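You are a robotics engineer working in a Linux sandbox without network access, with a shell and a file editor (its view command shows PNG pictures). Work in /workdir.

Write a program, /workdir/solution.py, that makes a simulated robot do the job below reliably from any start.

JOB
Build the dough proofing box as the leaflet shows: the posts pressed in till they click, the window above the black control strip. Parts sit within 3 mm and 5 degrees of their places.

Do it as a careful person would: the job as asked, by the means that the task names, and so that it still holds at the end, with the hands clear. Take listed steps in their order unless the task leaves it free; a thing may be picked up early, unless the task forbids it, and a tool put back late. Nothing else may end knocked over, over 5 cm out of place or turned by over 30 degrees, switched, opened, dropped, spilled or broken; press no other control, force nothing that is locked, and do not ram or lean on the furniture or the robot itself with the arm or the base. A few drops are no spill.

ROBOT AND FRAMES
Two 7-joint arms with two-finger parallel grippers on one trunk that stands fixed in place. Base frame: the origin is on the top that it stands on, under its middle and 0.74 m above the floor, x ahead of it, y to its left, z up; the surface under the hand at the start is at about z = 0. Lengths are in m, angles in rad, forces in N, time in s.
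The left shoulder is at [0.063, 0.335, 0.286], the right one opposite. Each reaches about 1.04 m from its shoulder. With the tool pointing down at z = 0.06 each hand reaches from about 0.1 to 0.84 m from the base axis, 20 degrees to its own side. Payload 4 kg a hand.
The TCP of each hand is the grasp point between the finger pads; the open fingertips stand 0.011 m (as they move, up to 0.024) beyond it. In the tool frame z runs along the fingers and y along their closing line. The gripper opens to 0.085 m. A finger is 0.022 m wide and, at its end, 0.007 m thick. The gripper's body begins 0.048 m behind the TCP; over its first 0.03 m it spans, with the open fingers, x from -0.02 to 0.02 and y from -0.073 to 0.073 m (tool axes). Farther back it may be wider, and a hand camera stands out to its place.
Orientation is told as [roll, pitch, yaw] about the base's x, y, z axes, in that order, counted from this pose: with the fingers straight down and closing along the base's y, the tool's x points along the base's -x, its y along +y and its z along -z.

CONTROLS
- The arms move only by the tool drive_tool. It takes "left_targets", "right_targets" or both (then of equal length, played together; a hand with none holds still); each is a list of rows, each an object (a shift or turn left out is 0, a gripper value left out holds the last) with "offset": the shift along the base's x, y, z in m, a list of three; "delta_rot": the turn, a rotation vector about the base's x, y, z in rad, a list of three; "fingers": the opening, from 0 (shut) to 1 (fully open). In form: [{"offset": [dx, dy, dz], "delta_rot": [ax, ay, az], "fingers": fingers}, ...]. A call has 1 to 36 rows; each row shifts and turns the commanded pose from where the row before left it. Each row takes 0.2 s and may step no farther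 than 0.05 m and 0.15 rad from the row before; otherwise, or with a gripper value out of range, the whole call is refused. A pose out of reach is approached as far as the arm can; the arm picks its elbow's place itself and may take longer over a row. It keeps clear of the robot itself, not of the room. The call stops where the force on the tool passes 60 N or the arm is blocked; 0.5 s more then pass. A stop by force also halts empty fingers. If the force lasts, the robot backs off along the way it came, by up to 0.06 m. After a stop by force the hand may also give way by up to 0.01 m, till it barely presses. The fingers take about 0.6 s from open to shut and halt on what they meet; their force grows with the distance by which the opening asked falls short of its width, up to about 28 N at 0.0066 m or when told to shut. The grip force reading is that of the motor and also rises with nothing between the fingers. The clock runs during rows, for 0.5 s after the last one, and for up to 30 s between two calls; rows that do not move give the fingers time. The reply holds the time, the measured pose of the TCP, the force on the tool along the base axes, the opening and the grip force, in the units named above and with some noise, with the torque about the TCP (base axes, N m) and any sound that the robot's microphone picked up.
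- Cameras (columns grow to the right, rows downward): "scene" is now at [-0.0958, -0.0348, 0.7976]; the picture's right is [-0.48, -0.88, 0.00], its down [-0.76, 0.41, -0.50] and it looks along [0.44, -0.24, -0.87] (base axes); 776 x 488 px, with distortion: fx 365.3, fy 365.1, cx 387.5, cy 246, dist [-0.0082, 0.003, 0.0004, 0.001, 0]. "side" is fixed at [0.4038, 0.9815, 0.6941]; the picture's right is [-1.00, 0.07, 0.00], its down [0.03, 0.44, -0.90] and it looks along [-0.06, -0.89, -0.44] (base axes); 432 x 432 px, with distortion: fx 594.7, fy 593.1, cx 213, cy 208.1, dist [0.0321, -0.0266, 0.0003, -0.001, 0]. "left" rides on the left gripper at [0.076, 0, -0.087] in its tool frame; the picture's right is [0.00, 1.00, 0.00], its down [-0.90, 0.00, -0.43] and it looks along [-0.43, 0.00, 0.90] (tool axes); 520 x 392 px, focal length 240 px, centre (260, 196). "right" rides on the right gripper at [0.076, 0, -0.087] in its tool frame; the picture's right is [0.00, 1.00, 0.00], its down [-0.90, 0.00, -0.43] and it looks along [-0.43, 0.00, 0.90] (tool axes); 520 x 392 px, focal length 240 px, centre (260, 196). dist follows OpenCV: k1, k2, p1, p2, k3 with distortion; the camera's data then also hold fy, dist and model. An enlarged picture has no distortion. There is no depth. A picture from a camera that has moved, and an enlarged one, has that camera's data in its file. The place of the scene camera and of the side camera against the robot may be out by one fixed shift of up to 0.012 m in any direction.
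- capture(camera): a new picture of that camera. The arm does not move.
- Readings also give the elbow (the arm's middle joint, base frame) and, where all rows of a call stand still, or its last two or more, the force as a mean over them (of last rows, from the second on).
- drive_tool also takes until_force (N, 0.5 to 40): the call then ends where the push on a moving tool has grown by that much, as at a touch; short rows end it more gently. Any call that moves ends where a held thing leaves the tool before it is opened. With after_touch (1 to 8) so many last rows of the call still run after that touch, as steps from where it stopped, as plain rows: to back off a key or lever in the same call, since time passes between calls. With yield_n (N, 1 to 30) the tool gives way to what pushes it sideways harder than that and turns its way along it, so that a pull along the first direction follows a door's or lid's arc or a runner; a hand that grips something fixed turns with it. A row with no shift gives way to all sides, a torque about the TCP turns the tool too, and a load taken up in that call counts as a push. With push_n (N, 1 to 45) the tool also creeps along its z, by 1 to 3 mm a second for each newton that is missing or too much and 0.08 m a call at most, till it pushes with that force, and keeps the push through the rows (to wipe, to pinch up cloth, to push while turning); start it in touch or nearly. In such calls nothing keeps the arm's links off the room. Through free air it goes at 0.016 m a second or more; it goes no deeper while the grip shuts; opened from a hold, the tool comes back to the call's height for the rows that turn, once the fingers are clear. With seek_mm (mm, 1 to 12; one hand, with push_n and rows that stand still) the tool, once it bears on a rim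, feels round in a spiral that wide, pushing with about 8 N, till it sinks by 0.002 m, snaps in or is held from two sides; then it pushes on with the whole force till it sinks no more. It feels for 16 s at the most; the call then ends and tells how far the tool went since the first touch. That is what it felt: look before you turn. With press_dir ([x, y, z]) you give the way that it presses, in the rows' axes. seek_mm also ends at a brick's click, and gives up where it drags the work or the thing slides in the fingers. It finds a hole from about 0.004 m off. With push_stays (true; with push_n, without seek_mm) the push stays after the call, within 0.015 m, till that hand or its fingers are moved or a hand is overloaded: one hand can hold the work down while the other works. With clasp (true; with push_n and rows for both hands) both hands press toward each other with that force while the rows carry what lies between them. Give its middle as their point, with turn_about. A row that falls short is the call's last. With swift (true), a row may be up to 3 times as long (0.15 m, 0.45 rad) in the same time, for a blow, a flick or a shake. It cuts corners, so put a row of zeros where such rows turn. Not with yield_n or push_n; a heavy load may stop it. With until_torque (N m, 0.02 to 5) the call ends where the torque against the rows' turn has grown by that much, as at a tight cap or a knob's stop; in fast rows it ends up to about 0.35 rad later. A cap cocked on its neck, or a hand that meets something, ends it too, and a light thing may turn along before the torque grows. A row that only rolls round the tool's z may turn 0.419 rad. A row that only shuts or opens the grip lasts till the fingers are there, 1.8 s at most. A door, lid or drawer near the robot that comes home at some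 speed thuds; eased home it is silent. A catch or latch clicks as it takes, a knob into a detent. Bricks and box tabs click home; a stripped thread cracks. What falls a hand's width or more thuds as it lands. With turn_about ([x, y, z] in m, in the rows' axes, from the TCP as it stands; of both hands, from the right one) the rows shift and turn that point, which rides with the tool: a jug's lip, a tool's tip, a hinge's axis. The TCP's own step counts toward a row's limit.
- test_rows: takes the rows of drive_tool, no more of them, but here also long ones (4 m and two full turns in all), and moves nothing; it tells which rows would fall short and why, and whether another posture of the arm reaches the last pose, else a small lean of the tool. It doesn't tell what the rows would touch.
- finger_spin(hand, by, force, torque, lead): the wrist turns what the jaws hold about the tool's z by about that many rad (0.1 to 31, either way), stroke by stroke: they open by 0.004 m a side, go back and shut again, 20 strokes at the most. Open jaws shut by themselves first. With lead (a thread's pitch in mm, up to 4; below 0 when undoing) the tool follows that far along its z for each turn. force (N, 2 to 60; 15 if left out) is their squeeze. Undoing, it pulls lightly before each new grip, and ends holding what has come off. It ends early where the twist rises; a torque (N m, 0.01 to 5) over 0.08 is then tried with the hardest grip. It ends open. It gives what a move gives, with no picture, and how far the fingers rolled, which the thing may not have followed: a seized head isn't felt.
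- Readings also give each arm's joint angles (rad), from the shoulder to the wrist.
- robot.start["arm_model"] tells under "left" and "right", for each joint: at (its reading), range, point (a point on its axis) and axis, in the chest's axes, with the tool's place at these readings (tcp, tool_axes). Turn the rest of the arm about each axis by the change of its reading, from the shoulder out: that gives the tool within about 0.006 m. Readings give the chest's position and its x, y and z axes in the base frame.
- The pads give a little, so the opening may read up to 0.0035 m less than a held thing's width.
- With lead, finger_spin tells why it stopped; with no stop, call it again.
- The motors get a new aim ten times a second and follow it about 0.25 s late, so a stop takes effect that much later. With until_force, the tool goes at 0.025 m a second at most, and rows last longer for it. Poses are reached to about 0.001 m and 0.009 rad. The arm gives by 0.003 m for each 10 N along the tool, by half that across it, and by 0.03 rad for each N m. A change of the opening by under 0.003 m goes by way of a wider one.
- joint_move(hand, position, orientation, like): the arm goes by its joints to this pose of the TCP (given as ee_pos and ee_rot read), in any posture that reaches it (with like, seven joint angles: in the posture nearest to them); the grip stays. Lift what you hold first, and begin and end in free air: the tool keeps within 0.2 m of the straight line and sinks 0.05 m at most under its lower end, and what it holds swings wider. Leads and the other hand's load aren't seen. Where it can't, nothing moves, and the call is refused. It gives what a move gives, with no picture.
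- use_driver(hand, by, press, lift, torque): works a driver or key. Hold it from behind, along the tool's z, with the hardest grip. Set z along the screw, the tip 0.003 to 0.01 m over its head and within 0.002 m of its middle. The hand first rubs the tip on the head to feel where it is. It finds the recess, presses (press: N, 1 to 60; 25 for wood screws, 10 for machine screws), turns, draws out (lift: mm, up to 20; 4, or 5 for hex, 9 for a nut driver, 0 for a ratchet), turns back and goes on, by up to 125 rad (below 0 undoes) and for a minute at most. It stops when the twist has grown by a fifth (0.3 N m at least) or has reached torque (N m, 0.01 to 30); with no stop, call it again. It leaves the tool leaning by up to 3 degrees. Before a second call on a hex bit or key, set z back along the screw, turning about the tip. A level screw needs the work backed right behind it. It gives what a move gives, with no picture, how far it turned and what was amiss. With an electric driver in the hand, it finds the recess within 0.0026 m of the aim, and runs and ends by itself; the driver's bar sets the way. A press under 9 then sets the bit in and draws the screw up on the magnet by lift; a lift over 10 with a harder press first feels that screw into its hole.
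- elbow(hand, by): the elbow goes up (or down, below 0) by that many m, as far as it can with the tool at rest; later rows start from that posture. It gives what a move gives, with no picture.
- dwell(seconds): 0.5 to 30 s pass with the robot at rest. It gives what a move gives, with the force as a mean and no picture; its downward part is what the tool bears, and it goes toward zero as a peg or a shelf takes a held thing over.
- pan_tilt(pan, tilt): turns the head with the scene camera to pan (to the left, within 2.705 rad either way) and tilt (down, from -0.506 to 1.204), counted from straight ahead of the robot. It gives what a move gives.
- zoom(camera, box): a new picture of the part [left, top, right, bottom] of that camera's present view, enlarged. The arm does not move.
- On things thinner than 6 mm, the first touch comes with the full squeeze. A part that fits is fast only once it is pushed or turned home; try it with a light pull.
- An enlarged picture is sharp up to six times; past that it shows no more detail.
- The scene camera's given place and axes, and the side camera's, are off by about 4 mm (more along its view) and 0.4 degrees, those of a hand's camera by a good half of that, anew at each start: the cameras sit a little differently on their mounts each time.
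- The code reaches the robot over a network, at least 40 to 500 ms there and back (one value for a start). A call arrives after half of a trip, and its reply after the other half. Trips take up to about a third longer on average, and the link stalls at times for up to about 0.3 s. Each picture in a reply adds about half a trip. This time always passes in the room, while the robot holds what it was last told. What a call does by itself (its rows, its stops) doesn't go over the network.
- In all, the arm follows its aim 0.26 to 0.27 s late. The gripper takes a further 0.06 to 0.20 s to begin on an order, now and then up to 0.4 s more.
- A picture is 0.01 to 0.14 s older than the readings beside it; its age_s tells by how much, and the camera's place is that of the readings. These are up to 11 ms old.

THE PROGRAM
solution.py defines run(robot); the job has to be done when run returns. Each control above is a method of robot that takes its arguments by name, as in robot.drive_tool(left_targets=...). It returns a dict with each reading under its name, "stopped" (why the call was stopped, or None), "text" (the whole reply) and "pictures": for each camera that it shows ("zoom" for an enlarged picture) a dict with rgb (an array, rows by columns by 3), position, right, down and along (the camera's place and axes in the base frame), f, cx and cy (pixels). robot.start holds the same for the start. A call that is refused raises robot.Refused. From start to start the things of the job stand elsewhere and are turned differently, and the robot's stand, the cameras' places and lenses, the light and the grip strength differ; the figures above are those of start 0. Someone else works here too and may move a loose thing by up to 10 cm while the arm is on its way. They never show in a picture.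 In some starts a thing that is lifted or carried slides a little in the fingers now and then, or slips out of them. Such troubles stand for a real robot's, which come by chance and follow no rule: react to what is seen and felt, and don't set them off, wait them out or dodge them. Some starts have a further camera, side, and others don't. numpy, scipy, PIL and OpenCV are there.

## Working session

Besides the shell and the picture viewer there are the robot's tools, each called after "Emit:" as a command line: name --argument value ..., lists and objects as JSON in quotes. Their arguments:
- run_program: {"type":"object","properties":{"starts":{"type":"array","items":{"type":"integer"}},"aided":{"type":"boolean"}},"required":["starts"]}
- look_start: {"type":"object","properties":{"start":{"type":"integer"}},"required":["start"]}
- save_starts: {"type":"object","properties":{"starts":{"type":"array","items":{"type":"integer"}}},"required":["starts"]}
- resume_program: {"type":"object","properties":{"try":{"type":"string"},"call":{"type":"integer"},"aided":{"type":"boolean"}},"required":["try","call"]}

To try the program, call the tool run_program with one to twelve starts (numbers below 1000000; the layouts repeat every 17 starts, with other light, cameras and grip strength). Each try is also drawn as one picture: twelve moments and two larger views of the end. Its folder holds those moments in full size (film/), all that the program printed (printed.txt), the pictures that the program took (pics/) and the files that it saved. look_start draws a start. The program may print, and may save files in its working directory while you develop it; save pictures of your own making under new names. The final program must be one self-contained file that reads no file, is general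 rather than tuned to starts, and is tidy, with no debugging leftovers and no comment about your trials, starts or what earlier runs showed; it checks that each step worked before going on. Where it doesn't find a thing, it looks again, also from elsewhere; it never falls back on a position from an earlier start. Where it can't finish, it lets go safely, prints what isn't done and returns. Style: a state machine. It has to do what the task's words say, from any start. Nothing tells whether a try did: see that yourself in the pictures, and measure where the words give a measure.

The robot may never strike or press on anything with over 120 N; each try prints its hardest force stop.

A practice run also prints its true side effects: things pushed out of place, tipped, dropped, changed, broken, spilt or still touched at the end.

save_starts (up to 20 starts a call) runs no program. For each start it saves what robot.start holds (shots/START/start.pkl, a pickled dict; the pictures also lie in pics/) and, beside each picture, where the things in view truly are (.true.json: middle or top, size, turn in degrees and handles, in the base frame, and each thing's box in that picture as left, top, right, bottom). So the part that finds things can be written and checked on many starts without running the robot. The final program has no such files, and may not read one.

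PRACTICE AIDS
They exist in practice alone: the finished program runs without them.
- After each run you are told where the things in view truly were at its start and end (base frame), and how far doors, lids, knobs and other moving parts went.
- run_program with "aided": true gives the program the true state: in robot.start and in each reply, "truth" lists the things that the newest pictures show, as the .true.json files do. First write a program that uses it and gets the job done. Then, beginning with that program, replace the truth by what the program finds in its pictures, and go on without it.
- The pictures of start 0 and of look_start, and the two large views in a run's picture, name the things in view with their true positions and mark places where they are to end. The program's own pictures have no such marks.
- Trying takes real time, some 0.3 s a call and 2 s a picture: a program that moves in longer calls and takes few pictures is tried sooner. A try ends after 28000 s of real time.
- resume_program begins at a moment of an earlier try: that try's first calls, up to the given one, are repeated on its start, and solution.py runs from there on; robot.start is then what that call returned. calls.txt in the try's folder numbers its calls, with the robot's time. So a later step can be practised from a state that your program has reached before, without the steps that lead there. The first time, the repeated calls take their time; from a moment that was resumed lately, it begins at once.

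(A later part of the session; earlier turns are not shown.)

View /workdir/tmp/a.png

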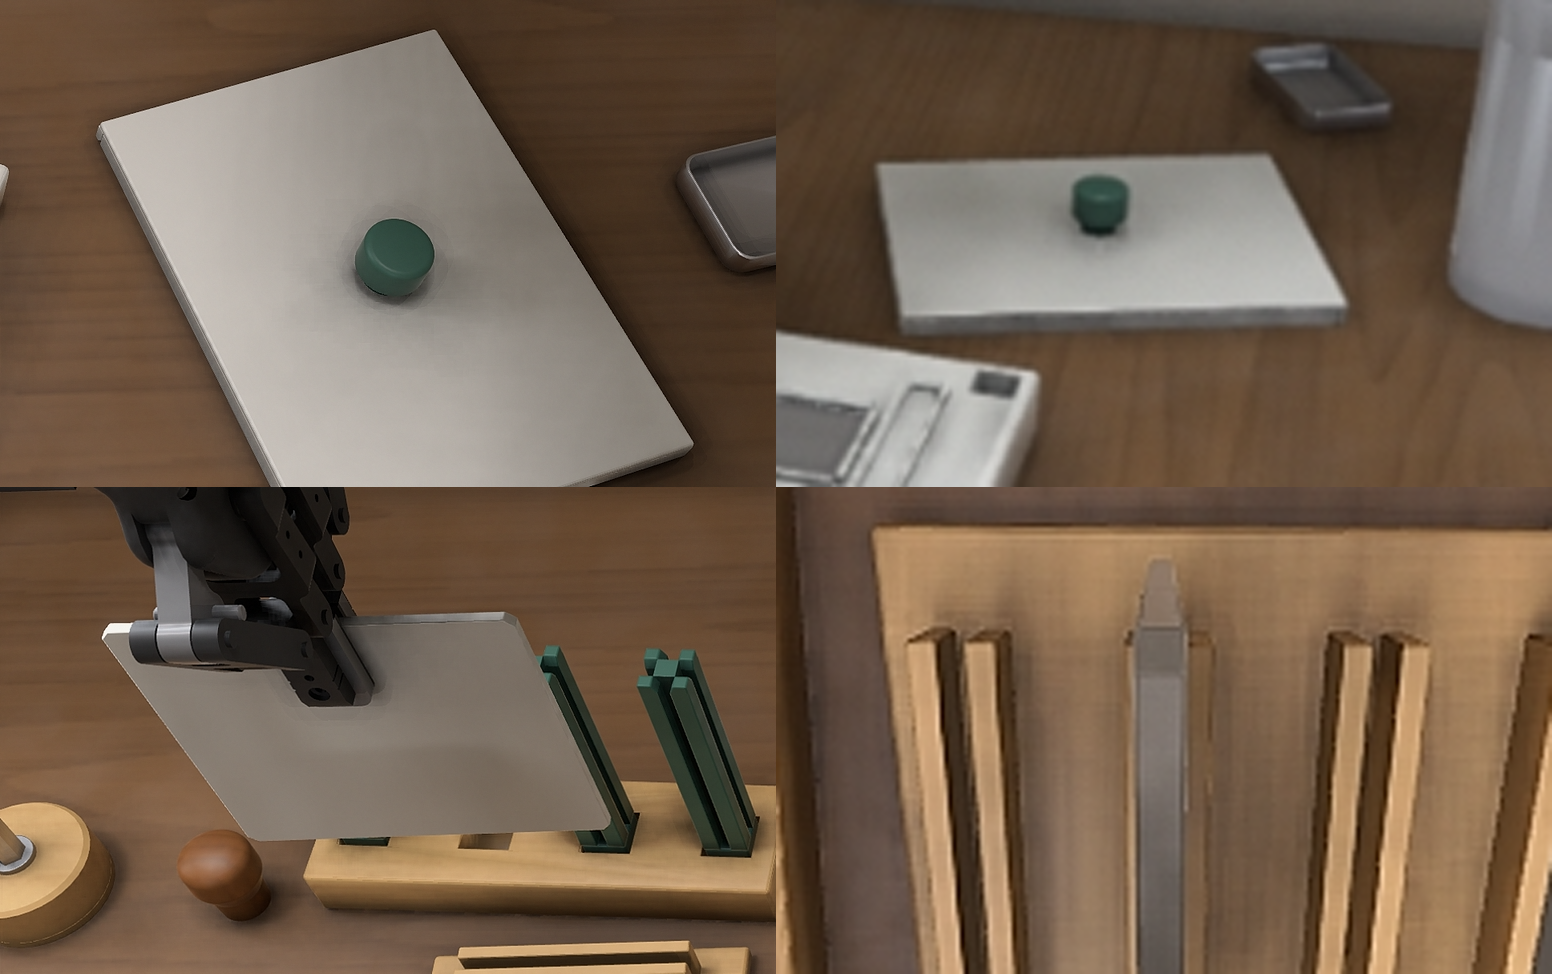

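```bash
cd /workdir; ls; ls tmp runs; cat tmp/common.py; cat tmp/vis.py
```

```text
pics
runs
shots
solution.py
start0
tmp
runs:
002_start0
003_start1
004_start1
005_start5
006_start5

tmp:
a.png
b.png
ba.py
common.py
dim.py
kin.py
m0.png
m1.png
m2.png
mm.py
mont.py
pk.py
rect.py
top.py
vis.py
import numpy as np, pickle, time
from scipy.spatial.transform import Rotation as Rot
np.set_printoptions(precision=4,suppress=True,linewidth=150)
R0=np.diag([-1.,1,-1])
def rpy(r): return Rot.from_euler('xyz',r).as_matrix()@R0
def Rz(a): c,s=np.cos(a),np.sin(a); return np.array([[c,-s,0],[s,c,0],[0,0,1]])
def Ry(a): c,s=np.cos(a),np.sin(a); return np.array([[c,0,s],[0,1,0],[-s,0,c]])
def wrap(a,p=2*np.pi): return (a+p/2)%p-p/2
# heading: direction in which the camera stands out; lean>0: camera side goes up
def toolR(head,lean=0): return Rz(head+np.pi)@Ry(lean)@R0
SH={'left':np.array([0.06,0.33,0.286]),'right':np.array([0.06,-0.33,0.286])}
L1,L2,L3=0.4208,0.3143,0.3095
def ik(h,p,R):
    w=p-L3*R[:,2]-SH[h]; r=np.hypot(w[0],w[1]); d=np.hypot(r,w[2]); az=np.arctan2(w[1],w[0])
    c=(d*d-L1*L1-L2*L2)/(2*L1*L2)
    q4=np.arccos(np.clip(c,-1,1)); q2=np.arctan2(r,w[2])-np.arctan2(L2*np.sin(q4),L1+L2*np.cos(q4))
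    M=(Rz(az)@Ry(q2+q4)).T@R@Rz(np.pi)
    return np.array([az,q2,0,q4,np.arctan2(M[1,2],M[0,2]),np.arccos(np.clip(M[2,2],-1,1)),np.arctan2(M[2,1],-M[2,0])])
def headlean(R):
    y=R[:,1]; head=np.arctan2(y[1],y[0])+np.pi/2
    x=np.array([np.cos(head),np.sin(head),0]); return wrap(head),np.arctan2(R[2,0],R[:,0]@x)
class Bot:
    def __init__(s,robot):
        s.r=robot; s.last=robot.start; s.n=0
        s.cmd={h:s.pose(h) for h in SH}
    def pose(s,h): return np.array(s.last[h+'_ee_pos']), rpy(s.last[h+'_ee_rot'])
    def extra(s,r): return [(k,v) for k,v in r.items() if k not in s.r.start and 'allow' not in k and 'so far' not in k]
    def poses(s,h,L,fingers=None,tail=0,**kw):
        for k in range(0,len(L),34):
            rows=[];p0,Ra=s.cmd[h]
            for p,R in L[k:k+34]:
                rows.append({'offset':(p-p0).tolist(),'delta_rot':Rot.from_matrix(R@Ra.T).as_rotvec().tolist()}); p0,Ra=p,R
            if k+34>=len(L): rows+=[{'offset':[0,0,0]} for i in range(tail)]
            if fingers is not None: rows[0]['fingers']=fingers
            r=s.r.drive_tool(**{h+'_targets':rows},**kw); s.last=r; s.cmd[h]=(p0,Ra)
            p1,R1=s.pose(h)
            print(h[0],p0,'e',np.round(1e3*(p1-p0),1),np.round(1e3*Rot.from_matrix(R1@Ra.T).as_rotvec()),'F',r[h+'_wrist_force'],'op',r[h+'_opening'],r[h+'_grasp_force'],'q',np.round(r[h+'_joint angles'],2),'t',r['clock'],r['stopped'] or '', s.extra(r) or '')
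            if r['stopped'] or any('out of reach' in k for k in r):
                s.cmd[h]=s.pose(h); break
        return r
    def line(s,h,p,R=None,step=0.04,**kw):
        p0,Ra=s.cmd[h]; p=np.array(p,float)
        if R is None: R=Ra
        d=p-p0; w=Rot.from_matrix(R@Ra.T).as_rotvec()
        n=int(max(np.linalg.norm(d)/step,np.linalg.norm(w)/0.14))+1
        return s.poses(h,[(p0+d*i/n,Rot.from_rotvec(w*i/n).as_matrix()@Ra) for i in range(1,n+1)],**kw)
    def by(s,h,d,**kw): return s.line(h,s.cmd[h][0]+d,**kw)
    def coords(s,h,p,R,now=False):
        hd,ln=headlean(R); v=p-SH[h]; az=np.arctan2(v[1],v[0]); rel=wrap(hd-az)
        if now:
            q7=s.last[h+'_joint angles'][6]*(1 if h=='left' else -1)
            rel=-q7+wrap(rel+q7)
        return np.array([az,np.hypot(v[0],v[1]),p[2],rel,ln])
    def go(s,h,p,R,**kw):
        p=np.array(p,float)
        a=s.coords(h,*s.cmd[h],now=True); b=s.coords(h,p,R)
        def at(u):
            c=a+(b-a)*u
            return np.array([SH[h][0]+c[1]*np.cos(c[0]),SH[h][1]+c[1]*np.sin(c[0]),c[2]]),toolR(c[0]+c[3],c[4])
        d=np.abs(b-a); n=int(max(np.sqrt((d[0]*max(a[1],b[1]))**2+d[1]**2+d[2]**2)/0.045,np.hypot(abs(b[0]+b[3]-a[0]-a[3]),d[4])/0.135,d[0]/0.13))+1
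        L=[at(i/n) for i in range(1,n+1)]; L[-1]=(p,R)
        return s.poses(h,L,**kw)
    def grip(s,h,f):
        r=s.r.drive_tool(**{h+'_targets':[{'fingers':f}]}); s.last=r
        print(h[0],'grip',f,r[h+'_opening'],r[h+'_grasp_force'],r[h+'_wrist_force'],r[h+'_ee_pos'],r['clock'],r['stopped'],s.extra(r) or ''); return r
    def zoom(s,h,c,half,tag=None):
        u,v=c; W,H=(520,392) if h!='scene' else (776,488)
        hv=half*H/W
        u=min(max(u,half),W-half); v=min(max(v,hv),H-hv)
        r=s.r.zoom(camera=h,box=[int(u-half),int(v-hv),int(u+half),int(v+hv)])
        if tag: pickle.dump((r['pictures']['zoom'],r.get('truth'),s.last[h+'_ee_pos'] if h!='scene' else None,s.last[h+'_ee_rot'] if h!='scene' else None),open(tag+'.pkl','wb'))
        return r
    def cam(s,h):
        if h=='scene':
            c=s.r.start['pictures']['scene']; return c['position'],np.array([c['right'],c['down'],c['along']]),c['f'],c['cx'],c['cy']
        p,R=s.pose(h)
        A=np.array([[0,1,0],[-0.9026,0,-0.4304],[-0.4304,0,0.9026]])
        return p+R@np.array([0.0757,0,-0.087]), A@R.T,240.3,260,196
    def look(s,h,P,rad,tag=None):
        c,A,f,cx,cy=s.cam(h); q=A@(np.array(P)-c)
        return s.zoom(h,(cx+f*q[0]/q[2],cy+f*q[1]/q[2]),min(255,max(44 if h!='scene' else 65,f*rad/q[2])),tag)
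import numpy as np, cv2
from scipy.optimize import least_squares
from scipy.spatial.transform import Rotation as Rot
def rotv(v): return Rot.from_rotvec(v).as_matrix()
class Picture:
    def __init__(s,d,mount=np.zeros(6)):
        s.rgb=np.asarray(d['rgb'],np.float32); s.f,s.cx,s.cy=d['f'],d['cx'],d['cy']
        s.p0=np.array(d['position'],float); s.A0=Rot.from_matrix(np.array([d['right'],d['down'],d['along']])).as_matrix(); s.set(mount)
    def set(s,m): s.p=s.p0+s.A0.T@m[:3]; s.A=rotv(m[3:])@s.A0
    def project(s,P):
        q=(P-s.p)@s.A.T; return q[...,:2]/q[...,2:]*s.f+[s.cx,s.cy]
    def sample(s,uv): return cv2.remap(s.rgb,(uv[...,0]-.5).astype('f4'),(uv[...,1]-.5).astype('f4'),cv2.INTER_LINEAR,borderMode=cv2.BORDER_REPLICATE)
def measure(pic,edges,R,t,reach):
    out=[]
    H,W=pic.rgb.shape[:2]
    for k,(a,b,o,rad,w) in enumerate(edges):
        A,B=R@a+t,R@b+t; L=np.linalg.norm(pic.project(A)-pic.project(B)); n=int(np.clip(L/14,1,12))
        u=(np.arange(n*7)+.5)/(n*7); P=A+(B-A)*u[:,None]; uv=pic.project(P)
        d=pic.project(B)-pic.project(A); nr=np.array([d[1],-d[0]])/np.linalg.norm(d)
        m=(A+B)/2
        if (pic.project(m+R@o*1e-3)-pic.project(m))@nr<0: nr=-nr
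        sc=pic.f/((P-pic.p)@pic.A[2]); 
        N3=np.cross(B-A,A-pic.p); N3/=np.linalg.norm(N3)
        if (pic.project(m+N3*1e-3)-pic.project(m))@nr<0: N3=-N3
        uv=pic.project(P+rad*N3)
        K=max(3,int(reach*sc.mean())+2); ks=np.arange(-K,K+.1,.5)
        g=pic.sample(uv[:,None]+ks[None,:,None]*nr).reshape(n,7,-1,3).mean(1)
        g=g@w; gr=g[:,:-4]-g[:,4:]; kk=ks[2:-2]
        for i in range(n):
            c=uv[i*7+3]
            if not(K<c[0]<W-K and K<c[1]<H-K): continue
            j=np.argmax(gr[i])
            if j==0 or j==len(kk)-1 or gr[i,j]<8: continue
            lo,hi=max(0,j-4),min(len(kk),j+5); ww=np.clip(gr[i,lo:hi]-.5*gr[i,j],0,None); off=(ww@kk[lo:hi])/ww.sum()
            out.append((k,u[i*7+3],c+off*nr,nr,gr[i,j],R.T@N3))
    return out
```

```bash
cd /workdir; cat solution.py
```

```text
import numpy as np, pickle, time
from scipy.spatial.transform import Rotation as Rot
np.set_printoptions(precision=4,suppress=True,linewidth=150)
R0=np.diag([-1.,1,-1])
def rpy(r): return Rot.from_euler('xyz',r).as_matrix()@R0
def Rz(a): c,s=np.cos(a),np.sin(a); return np.array([[c,-s,0],[s,c,0],[0,0,1]])
def Ry(a): c,s=np.cos(a),np.sin(a); return np.array([[c,0,s],[0,1,0],[-s,0,c]])
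def wrap(a,p=2*np.pi): return (a+p/2)%p-p/2
# heading: direction in which the camera stands out; lean>0: camera side goes up
def toolR(head,lean=0): return Rz(head+np.pi)@Ry(lean)@R0
SH={'left':np.array([0.06,0.33,0.286]),'right':np.array([0.06,-0.33,0.286])}
L1,L2,L3=0.4208,0.3143,0.3095
def ik(h,p,R):
    w=p-L3*R[:,2]-SH[h]; r=np.hypot(w[0],w[1]); d=np.hypot(r,w[2]); az=np.arctan2(w[1],w[0])
    c=(d*d-L1*L1-L2*L2)/(2*L1*L2)
    q4=np.arccos(np.clip(c,-1,1)); q2=np.arctan2(r,w[2])-np.arctan2(L2*np.sin(q4),L1+L2*np.cos(q4))
    M=(Rz(az)@Ry(q2+q4)).T@R@Rz(np.pi)
    return np.array([az,q2,0,q4,np.arctan2(M[1,2],M[0,2]),np.arccos(np.clip(M[2,2],-1,1)),np.arctan2(M[2,1],-M[2,0])])
def headlean(R):
    y=R[:,1]; head=np.arctan2(y[1],y[0])+np.pi/2
    x=np.array([np.cos(head),np.sin(head),0]); return wrap(head),np.arctan2(R[2,0],R[:,0]@x)
class Bot:
    def __init__(s,robot):
        s.r=robot; s.last=robot.start; s.n=0
        s.cmd={h:s.pose(h) for h in SH}
    def pose(s,h): return np.array(s.last[h+'_ee_pos']), rpy(s.last[h+'_ee_rot'])
    def extra(s,r): return [(k,v) for k,v in r.items() if k not in s.r.start and 'allow' not in k and 'so far' not in k]
    def poses(s,h,L,fingers=None,tail=0,**kw):
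        for k in range(0,len(L),34):
            rows=[];p0,Ra=s.cmd[h]
            for p,R in L[k:k+34]:
                rows.append({'offset':(p-p0).tolist(),'delta_rot':Rot.from_matrix(R@Ra.T).as_rotvec().tolist()}); p0,Ra=p,R
            if k+34>=len(L): rows+=[{'offset':[0,0,0]} for i in range(tail)]
            if fingers is not None: rows[0]['fingers']=fingers
            r=s.r.drive_tool(**{h+'_targets':rows},**kw); s.last=r; s.cmd[h]=(p0,Ra)
            p1,R1=s.pose(h)
            print(h[0],p0,'e',np.round(1e3*(p1-p0),1),np.round(1e3*Rot.from_matrix(R1@Ra.T).as_rotvec()),'F',r[h+'_wrist_force'],'op',r[h+'_opening'],r[h+'_grasp_force'],'q',np.round(r[h+'_joint angles'],2),'t',r['clock'],r['stopped'] or '', s.extra(r) or '')
            if r['stopped'] or any('out of reach' in k for k in r):
                s.cmd[h]=s.pose(h); break
        return r
    def line(s,h,p,R=None,step=0.04,**kw):
        p0,Ra=s.cmd[h]; p=np.array(p,float)
        if R is None: R=Ra
        d=p-p0; w=Rot.from_matrix(R@Ra.T).as_rotvec()
        n=int(max(np.linalg.norm(d)/step,np.linalg.norm(w)/0.14))+1
        return s.poses(h,[(p0+d*i/n,Rot.from_rotvec(w*i/n).as_matrix()@Ra) for i in range(1,n+1)],**kw)
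    def by(s,h,d,**kw): return s.line(h,s.cmd[h][0]+d,**kw)
    def coords(s,h,p,R,now=False):
        hd,ln=headlean(R); v=p-SH[h]; az=np.arctan2(v[1],v[0]); rel=wrap(hd-az)
        if now:
            q7=s.last[h+'_joint angles'][6]*(1 if h=='left' else -1)
            rel=-q7+wrap(rel+q7)
        return np.array([az,np.hypot(v[0],v[1]),p[2],rel,ln])
    def go(s,h,p,R,**kw):
        p=np.array(p,float)
        a=s.coords(h,*s.cmd[h],now=True); b=s.coords(h,p,R)
        def at(u):
            c=a+(b-a)*u
            return np.array([SH[h][0]+c[1]*np.cos(c[0]),SH[h][1]+c[1]*np.sin(c[0]),c[2]]),toolR(c[0]+c[3],c[4])
        d=np.abs(b-a); n=int(max(np.sqrt((d[0]*max(a[1],b[1]))**2+d[1]**2+d[2]**2)/0.045,np.hypot(abs(b[0]+b[3]-a[0]-a[3]),d[4])/0.135,d[0]/0.13))+1
        L=[at(i/n) for i in range(1,n+1)]; L[-1]=(p,R)
        return s.poses(h,L,**kw)
    def grip(s,h,f):
        r=s.r.drive_tool(**{h+'_targets':[{'fingers':f}]}); s.last=r
        print(h[0],'grip',f,r[h+'_opening'],r[h+'_grasp_force'],r[h+'_wrist_force'],r[h+'_ee_pos'],r['clock'],r['stopped'],s.extra(r) or ''); return r
    def zoom(s,h,c,half,tag=None):
        u,v=c; W,H=(520,392) if h!='scene' else (776,488)
        hv=half*H/W
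        u=min(max(u,half),W-half); v=min(max(v,hv),H-hv)
        r=s.r.zoom(camera=h,box=[int(u-half),int(v-hv),int(u+half),int(v+hv)])
        if tag: pickle.dump((r['pictures']['zoom'],r.get('truth'),s.last[h+'_ee_pos'] if h!='scene' else None,s.last[h+'_ee_rot'] if h!='scene' else None),open(tag+'.pkl','wb'))
        return r
    def cam(s,h):
        if h=='scene':
            c=s.r.start['pictures']['scene']; return c['position'],np.array([c['right'],c['down'],c['along']]),c['f'],c['cx'],c['cy']
        p,R=s.pose(h)
        A=np.array([[0,1,0],[-0.9026,0,-0.4304],[-0.4304,0,0.9026]])
        return p+R@np.array([0.0757,0,-0.087]), A@R.T,240.3,260,196
    def look(s,h,P,rad,tag=None):
        c,A,f,cx,cy=s.cam(h); q=A@(np.array(P)-c)
        return s.zoom(h,(cx+f*q[0]/q[2],cy+f*q[1]/q[2]),min(255,max(44 if h!='scene' else 65,f*rad/q[2])),tag)
import numpy as np, cv2
from scipy.optimize import least_squares
from scipy.spatial.transform import Rotation as Rot
def rotv(v): return Rot.from_rotvec(v).as_matrix()
class Picture:
    def __init__(s,d,mount=np.zeros(6)):
        s.rgb=np.asarray(d['rgb'],np.float32); s.f,s.cx,s.cy=d['f'],d['cx'],d['cy']
        s.p0=np.array(d['position'],float); s.A0=Rot.from_matrix(np.array([d['right'],d['down'],d['along']])).as_matrix(); s.set(mount)
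    def set(s,m): s.p=s.p0+s.A0.T@m[:3]; s.A=rotv(m[3:])@s.A0
    def project(s,P):
        q=(P-s.p)@s.A.T; return q[...,:2]/q[...,2:]*s.f+[s.cx,s.cy]
    def sample(s,uv): return cv2.remap(s.rgb,(uv[...,0]-.5).astype('f4'),(uv[...,1]-.5).astype('f4'),cv2.INTER_LINEAR,borderMode=cv2.BORDER_REPLICATE)
def measure(pic,edges,R,t,reach):
    out=[]
    H,W=pic.rgb.shape[:2]
    for k,(a,b,o,rad,w) in enumerate(edges):
        A,B=R@a+t,R@b+t; L=np.linalg.norm(pic.project(A)-pic.project(B)); n=int(np.clip(L/14,1,12))
        u=(np.arange(n*7)+.5)/(n*7); P=A+(B-A)*u[:,None]; uv=pic.project(P)
        d=pic.project(B)-pic.project(A); nr=np.array([d[1],-d[0]])/np.linalg.norm(d)
        m=(A+B)/2
        if (pic.project(m+R@o*1e-3)-pic.project(m))@nr<0: nr=-nr
        sc=pic.f/((P-pic.p)@pic.A[2]); 
        N3=np.cross(B-A,A-pic.p); N3/=np.linalg.norm(N3)
        if (pic.project(m+N3*1e-3)-pic.project(m))@nr<0: N3=-N3
        uv=pic.project(P+rad*N3)
        K=max(3,int(reach*sc.mean())+2); ks=np.arange(-K,K+.1,.5)
        g=pic.sample(uv[:,None]+ks[None,:,None]*nr).reshape(n,7,-1,3).mean(1)
        g=g@w; gr=g[:,:-4]-g[:,4:]; kk=ks[2:-2]
        for i in range(n):
            c=uv[i*7+3]
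            if not(K<c[0]<W-K and K<c[1]<H-K): continue
            j=np.argmax(gr[i])
            if j==0 or j==len(kk)-1 or gr[i,j]<8: continue
            lo,hi=max(0,j-4),min(len(kk),j+5); ww=np.clip(gr[i,lo:hi]-.5*gr[i,j],0,None); off=(ww@kk[lo:hi])/ww.sum()
            out.append((k,u[i*7+3],c+off*nr,nr,gr[i,j],R.T@N3))
    return out
BLUE=np.array([0,0,1.]);LUM=np.ones(3)/3
def edges(cam):
    sx,sy,hw,z,bx,by,stx,sty,zs=.095,.07,.0103,.034,.1121,.0871,.0745,.0795,.0342; E=[]; r=0.003
    for i in(-1,1):
        for j in(-1,1):
            c=np.array([i*sx,j*sy,z])
            for o in([1,0,0],[-1,0,0],[0,1,0],[0,-1,0]):
                o=np.array(o,float); t=np.array([-o[1],o[0],0])
                if (cam-c)@o>hw: E.append((c+o*hw-t*0.008,c+o*hw+t*0.008,o,0,-LUM))
    for o,h,l in(([1,0,0],bx,by),([-1,0,0],bx,by),([0,1,0],by,bx)):
        o=np.array(o,float); t=np.array([-o[1],o[0],0]); c=o*(h-r)+[0,0,z-r]
        if cam@o<h: E.append((c-t*(l-.006),c+t*(l-.006),o,r,BLUE))
    E.append((np.array([-.07,-sty,zs]),np.array([.07,-sty,zs]),np.array([0,1.,0]),0,-LUM))
    return E
def calib(ds,t):
    pics=[Picture(d) for d in ds]; x=np.r_[np.zeros(6),t['centre'][:2],np.radians(t['yaw'])]
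    def un(x): return x[:6],Rz(x[8]),np.r_[x[6:8],0]
    for reach in(.004,.002,.001):
        m,R,tt=un(x); M=[]
        for p in pics:
            p.set(m); E=edges(R.T@(p.p-tt)); ms=measure(p,E,R,tt,reach)
            M.append((np.array([E[k][0]+(E[k][1]-E[k][0])*u+E[k][3]*N for k,u,_,_,_,N in ms]),np.array([a[2] for a in ms]),np.array([a[3] for a in ms])))
        def res(x):
            m,R,tt=un(x); r=[]
            for p,(P,uv,n) in zip(pics,M): p.set(m); r.append(((p.project(P@R.T+tt)-uv)*n).sum(1))
            return np.concatenate(r)
        x=least_squares(lambda x:np.r_[res(x),x[:6]/.01],x,loss='soft_l1',f_scale=.3,x_scale=1e-3).x
    print('calib',x[:6]*1e3,x[6:8],np.degrees(x[8]),np.median(abs(res(x))))
    return x
def run(robot):
    b=Bot(robot); t0=time.time()
    T={}
    for x in robot.start['truth']: T.setdefault(x['name'],[]).append(x)
    def tr(name,near=None):
        L=[x for x in b.last.get('truth',[]) if x['name']==name]
        if near is not None: L=sorted(L,key=lambda x:np.linalg.norm(np.array(x['centre'][:2])-near[:2]))[:1]
        print('   truth',[(x['name'],x['centre'],x['yaw'],x['tilt'],x['foot_top_z']) for x in L])
    def snap(h,P,rad,tag,name=None):
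        r=b.look(h,P,rad,tag); b.last['truth']=r['truth']
        if name: tr(name,P)
        return r['pictures']['zoom']
    def exact(h,p,R):
        for i in range(3):
            p1,R1=b.pose(h); e=p-p1; w=Rot.from_matrix(R@R1.T).as_rotvec()
            if np.linalg.norm(e)<0.0005 and np.linalg.norm(w)<0.004: break
            b.line(h,b.cmd[h][0]+e,rotv(w)@b.cmd[h][1])
    for h in SH:
        p,R=b.pose(h); v=p-SH[h]
        b.go(h,[p[0],p[1],0.34],toolR(np.arctan2(v[1],v[0])+(-0.8 if h=='left' else 0.8)*np.sign(b.last[h+'_joint angles'][6])))
    park={'left':[0.35,0.5,0.34],'right':[0.35,-0.42,0.34]}
    B=np.array(T['proofer base'][0]['centre'])
    for h in('left','right'):
        o='left' if h=='right' else 'right'; b.go(o,park[o],toolR(0))
        ds=[];v=B-SH[h];az=np.arctan2(v[1],v[0])
        for i,a in enumerate((1.2,-1.2)):
            b.go(h,B+[0,0,0.2]+0.03*np.array([np.cos(az+a),np.sin(az+a),0]),toolR(az+a)); ds.append(snap(h,B,0.19,f'cal{h}{i}'))
        x=calib(ds,T['proofer base'][0])
    B=np.r_[x[6:8],0]; by=x[8]
    def head(h,P,yaw,per):
        v=P-SH[h]; az=np.arctan2(v[1],v[0]); return az+wrap(yaw-az,per)
    def job(h,name,i,gz,op,tgt,tyaw,z0,hover,travel,force,per=np.pi):
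        t=T[name][i]; P=np.array(t['centre']); P[2]=gz; tag=name.split()[-1]+name[:2]+str(i)
        R=toolR(head(h,P,np.radians(t['yaw']),np.pi))
        b.go(h,[P[0],P[1],max(travel,0.2)],R,fingers=op/0.085)
        b.line(h,P+[0,0,0.09]); snap(h,P-[0,0,0.01],max(t['size'][0]*0.7,0.04),tag+'_look',name)
        b.line(h,P+[0,0,0.035]); exact(h,P+[0,0,0.035],R)
        b.by(h,[0,0,-0.035],step=0.02,until_force=10)
        snap(h,P,0.3,tag+'_pre',name)
        b.grip(h,0); g0=b.pose(h)[0][2]
        b.by(h,[0,0,0.03],step=0.01); snap(h,b.pose(h)[0]-[0,0,0.03],0.3,tag+'_held',name)
        b.line(h,[P[0],P[1],travel]); snap('scene',b.pose(h)[0]-[0,0,0.05],0.12,tag+'_scene',name)
        Q=B+Rz(by)@[tgt[0],tgt[1],0]; R=toolR(head(h,Q,by+tyaw,per))
        b.go(h,[Q[0],Q[1],travel],R); Q[2]=g0+hover
        b.line(h,Q); exact(h,Q,R)
        snap(h,Q-[0,0,0.03],0.3,tag+'_hover',name)
        if 'post' in name: snap(h,Q*[1,1,0]+[0,0,0.04],0.04,tag+'_hoverz',name)
        b.by(h,[0,0,z0-hover-0.01],step=0.02,until_force=8)
        print('   sank to',b.pose(h)[0][2]-g0, b.last['text'].split('head pan')[-1][:300])
        if force:
            b.by(h,[0,0,-0.03],step=0.005,until_force=force); print('   sank to',b.pose(h)[0][2]-g0,b.last['text'].split('head pan')[-1][:300])
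        b.grip(h,op/0.085); b.line(h,[Q[0],Q[1],max(travel,0.2)]); snap(h,Q*[1,1,0]+[0,0,0.06],0.3,tag+'_done',name)
    job('right','water pan',0,0.026,0.075,(0,0),0,0.034,0.045,0.15,0)
    job('right','slatted rack',0,0.0403,0.056,(0,0),0,0.034,0.055,0.15,0)
    b.go('right',park['right'],toolR(0))
    for i,s in enumerate([(1,1),(-1,1),(1,-1),(-1,-1)]):
        job('left','corner post',i,0.133,0.045,(s[0]*.095,s[1]*.07),0,0.005,0.031,0.29,35,np.pi/2)
    job('left','long back panel',0,0.114,0.03,(0,.07),0,0.026,0.155,0.29,0)
    job('left','short side panel',0,0.114,0.03,(.095,0),np.pi/2,0.026,0.155,0.29,0)
    job('left','short side panel',1,0.114,0.03,(-.095,0),np.pi/2,0.026,0.155,0.29,0)
    job('left','clear window panel',0,0.114,0.03,(0,-.07),0,0.026,0.155,0.29,0)
    b.go('left',park['left'],toolR(0))
    job('right','proofer lid',0,0.042,0.06,(0,0),0,0.135,0.165,0.24,0)
    print(time.time()-t0)
```

```bash
cd /workdir; cat tmp/mm.py tmp/pk.py; ls shots/0 shots/0/pics; ls runs/006_start5 runs/006_start5/* | head -120; cat shots/0/pics/*scene.true.json | head -c 5000
```

```text
import sys,cv2,numpy as np
# usage: mm.py out cols files...
out=sys.argv[1]; cols=int(sys.argv[2]); fs=sys.argv[3:]
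ims=[cv2.imread(f) for f in fs]
H=max(i.shape[0] for i in ims); W=max(i.shape[1] for i in ims)
rows=(len(ims)+cols-1)//cols
M=np.zeros((rows*H,cols*W,3),np.uint8)
for k,(i,f) in enumerate(zip(ims,fs)):
    r,c=divmod(k,cols); M[r*H:r*H+i.shape[0],c*W:c*W+i.shape[1]]=i
    cv2.putText(M,f.split('/')[-1][:-4],(c*W+3,r*H+14),0,0.45,(0,0,255),1)
cv2.imwrite(out,M)
import sys,cv2,numpy as np,pickle
out=sys.argv[1]; cols=int(sys.argv[2]); D=sys.argv[3]; fs=sys.argv[4:]
ims=[pickle.load(open(f'{D}/{f}.pkl','rb'))[0]['rgb'][:,:,::-1] for f in fs]
H=max(i.shape[0] for i in ims); W=max(i.shape[1] for i in ims)
rows=(len(ims)+cols-1)//cols
M=np.zeros((rows*H,cols*W,3),np.uint8)
for k,(i,f) in enumerate(zip(ims,fs)):
    r,c=divmod(k,cols); M[r*H:r*H+i.shape[0],c*W:c*W+i.shape[1]]=i
    cv2.putText(M,f,(c*W+3,r*H+14),0,0.45,(0,0,255),1)
cv2.imwrite(out,M)
shots/0:
pics
start.pkl

shots/0/pics:
000_left.json
000_left.png
000_left.true.json
000_right.json
000_right.png
000_right.true.json
000_scene.json
000_scene.png
000_scene.true.json
000_side.json
000_side.png
000_side.true.json
runs/006_start5/calleft0.pkl
runs/006_start5/calleft1.pkl
runs/006_start5/calls.txt
runs/006_start5/calright0.pkl
runs/006_start5/calright1.pkl
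runs/006_start5/film.png
runs/006_start5/lidpr0_done.pkl
runs/006_start5/lidpr0_held.pkl
runs/006_start5/lidpr0_hover.pkl
runs/006_start5/lidpr0_look.pkl
runs/006_start5/lidpr0_pre.pkl
runs/006_start5/lidpr0_scene.pkl
runs/006_start5/panelcl0_done.pkl
runs/006_start5/panelcl0_held.pkl
runs/006_start5/panelcl0_hover.pkl
runs/006_start5/panelcl0_look.pkl
runs/006_start5/panelcl0_pre.pkl
runs/006_start5/panelcl0_scene.pkl
runs/006_start5/panello0_done.pkl
runs/006_start5/panello0_held.pkl
runs/006_start5/panello0_hover.pkl
runs/006_start5/panello0_look.pkl
runs/006_start5/panello0_pre.pkl
runs/006_start5/panello0_scene.pkl
runs/006_start5/panelsh0_done.pkl
runs/006_start5/panelsh0_held.pkl
runs/006_start5/panelsh0_hover.pkl
runs/006_start5/panelsh0_look.pkl
runs/006_start5/panelsh0_pre.pkl
runs/006_start5/panelsh0_scene.pkl
runs/006_start5/panelsh1_done.pkl
runs/006_start5/panelsh1_held.pkl
runs/006_start5/panelsh1_hover.pkl
runs/006_start5/panelsh1_look.pkl
runs/006_start5/panelsh1_pre.pkl
runs/006_start5/panelsh1_scene.pkl
runs/006_start5/panwa0_done.pkl
runs/006_start5/panwa0_held.pkl
runs/006_start5/panwa0_hover.pkl
runs/006_start5/panwa0_look.pkl
runs/006_start5/panwa0_pre.pkl
runs/006_start5/panwa0_scene.pkl
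runs/006_start5/postco0_done.pkl
runs/006_start5/postco0_held.pkl
runs/006_start5/postco0_hover.pkl
runs/006_start5/postco0_hoverz.pkl
runs/006_start5/postco0_look.pkl
runs/006_start5/postco0_pre.pkl
runs/006_start5/postco0_scene.pkl
runs/006_start5/postco1_done.pkl
runs/006_start5/postco1_held.pkl
runs/006_start5/postco1_hover.pkl
runs/006_start5/postco1_hoverz.pkl
runs/006_start5/postco1_look.pkl
runs/006_start5/postco1_pre.pkl
runs/006_start5/postco1_scene.pkl
runs/006_start5/postco2_done.pkl
runs/006_start5/postco2_held.pkl
runs/006_start5/postco2_hover.pkl
runs/006_start5/postco2_hoverz.pkl
runs/006_start5/postco2_look.pkl
runs/006_start5/postco2_pre.pkl
runs/006_start5/postco2_scene.pkl
runs/006_start5/postco3_done.pkl
runs/006_start5/postco3_held.pkl
runs/006_start5/postco3_hover.pkl
runs/006_start5/postco3_hoverz.pkl
runs/006_start5/postco3_look.pkl
runs/006_start5/postco3_pre.pkl
runs/006_start5/postco3_scene.pkl
runs/006_start5/printed.txt
runs/006_start5/racksl0_done.pkl
runs/006_start5/racksl0_held.pkl
runs/006_start5/racksl0_hover.pkl
runs/006_start5/racksl0_look.pkl
runs/006_start5/racksl0_pre.pkl
runs/006_start5/racksl0_scene.pkl
runs/006_start5/solution.py

runs/006_start5:
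calleft0.pkl
calleft1.pkl
calls.txt
calright0.pkl
calright1.pkl
film
film.png
lidpr0_done.pkl
lidpr0_held.pkl
lidpr0_hover.pkl
lidpr0_look.pkl
lidpr0_pre.pkl
lidpr0_scene.pkl
panelcl0_done.pkl
panelcl0_held.pkl
panelcl0_hover.pkl
panelcl0_look.pkl
panelcl0_pre.pkl
panelcl0_scene.pkl
panello0_done.pkl
panello0_held.pkl
panello0_hover.pkl
panello0_look.pkl
panello0_pre.pkl
panello0_scene.pkl
panelsh0_done.pkl
panelsh0_held.pkl
panelsh0_hover.pkl
panelsh0_look.pkl
panelsh0_pre.pkl
panelsh0_scene.pkl
panelsh1_done.pkl
panelsh1_held.pkl
panelsh1_hover.pkl
panelsh1_look.pkl
panelsh1_pre.pkl
panelsh1_scene.pkl
panwa0_done.pkl
panwa0_held.pkl
panwa0_hover.pkl
{"time_s": 0.0, "things": [{"name": "proofer base", "centre": [0.264, -0.251, 0.02], "size": [0.224, 0.174, 0.039], "yaw": 158.0, "tilt": 0, "foot_top_z": [0.0, 0.039], "box": [359, 211, 442, 304]}, {"name": "water pan", "centre": [0.336, -0.731, 0.008], "size": [0.095, 0.056, 0.016], "yaw": -141.0, "tilt": 0, "foot_top_z": [0.0, 0.016]}, {"name": "slatted rack", "centre": [0.5, -0.672, 0.015], "size": [0.152, 0.106, 0.03], "yaw": 120.0, "tilt": 0, "foot_top_z": [0.0, 0.03], "box": [455, 110, 504, 161]}, {"name": "proofer lid", "centre": [0.206, -0.542, 0.019], "size": [0.223, 0.173, 0.038], "yaw": 170.0, "tilt": 0, "foot_top_z": [0.0, 0.038], "box": [459, 185, 561, 257]}, {"name": "clear window panel", "centre": [0.209, 0.02, 0.065], "size": [0.179, 0.004, 0.114], "yaw": -108.0, "tilt": 0, "foot_top_z": [0.008, 0.122], "box": [245, 302, 343, 335]}, {"name": "short side panel", "centre": [0.249, 0.007, 0.065], "size": [0.129, 0.004, 0.114], "yaw": -108.0, "tilt": 0, "foot_top_z": [0.008, 0.122], "box": [258, 284, 330, 316]}, {"name": "short side panel", "centre": [0.289, -0.007, 0.065], "size": [0.129, 0.004, 0.114], "yaw":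 -108.0, "tilt": 0, "foot_top_z": [0.008, 0.122], "box": [258, 266, 329, 293]}, {"name": "long back panel", "centre": [0.329, -0.02, 0.065], "size": [0.179, 0.004, 0.114], "yaw": -108.0, "tilt": 0, "foot_top_z": [0.008, 0.122], "box": [245, 247, 337, 282]}, {"name": "corner post", "centre": [0.461, 0.189, 0.076], "size": [0.02, 0.02, 0.135], "yaw": -103.0, "tilt": 0, "foot_top_z": [0.008, 0.143], "box": [164, 237, 201, 272]}, {"name": "corner post", "centre": [0.448, 0.135, 0.076], "size": [0.02, 0.02, 0.135], "yaw": -103.0, "tilt": 0, "foot_top_z": [0.008, 0.143], "box": [192, 231, 224, 266]}, {"name": "corner post", "centre": [0.436, 0.082, 0.076], "size": [0.02, 0.02, 0.135], "yaw": -103.0, "tilt": 0, "foot_top_z": [0.008, 0.143], "box": [218, 226, 247, 262]}, {"name": "corner post", "centre": [0.423, 0.028, 0.076], "size": [0.02, 0.02, 0.135], "yaw": -103.0, "tilt": 0, "foot_top_z": [0.008, 0.143], "box": [244, 220, 271, 256]}, {"name": "post stand", "centre": [0.442, 0.108, 0.013], "size": [0.21, 0.06, 0.026], "yaw": -103.0, "tilt": 0, "foot_top_z": [0.0, 0.026], "box": [186, 239, 277, 285]}, {"name": "leaflet", "centre": [0.607, -0.252, 0.133], "size": [0.42, 0.193, 0.265], "yaw": -95.0, "tilt": 0, "foot_top_z": [0.0, 0.265], "box": [228, 49, 420, 214]}, {"name": "crank knob", "centre": [0.469, 0.25, 0.021], "size": [0.032, 0.032, 0.041], "yaw": 90.0, "tilt": 0, "foot_top_z": [0.0, 0.041], "box": [159, 268, 179, 284]}, {"name": "panel stand", "centre": [0.269, 0.0, 0.015], "size": [0.14, 0.164, 0.03], "yaw": -108.0, "tilt": 0, "foot_top_z": [0.0, 0.03], "box": [271, 273, 336, 343]}]}
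```

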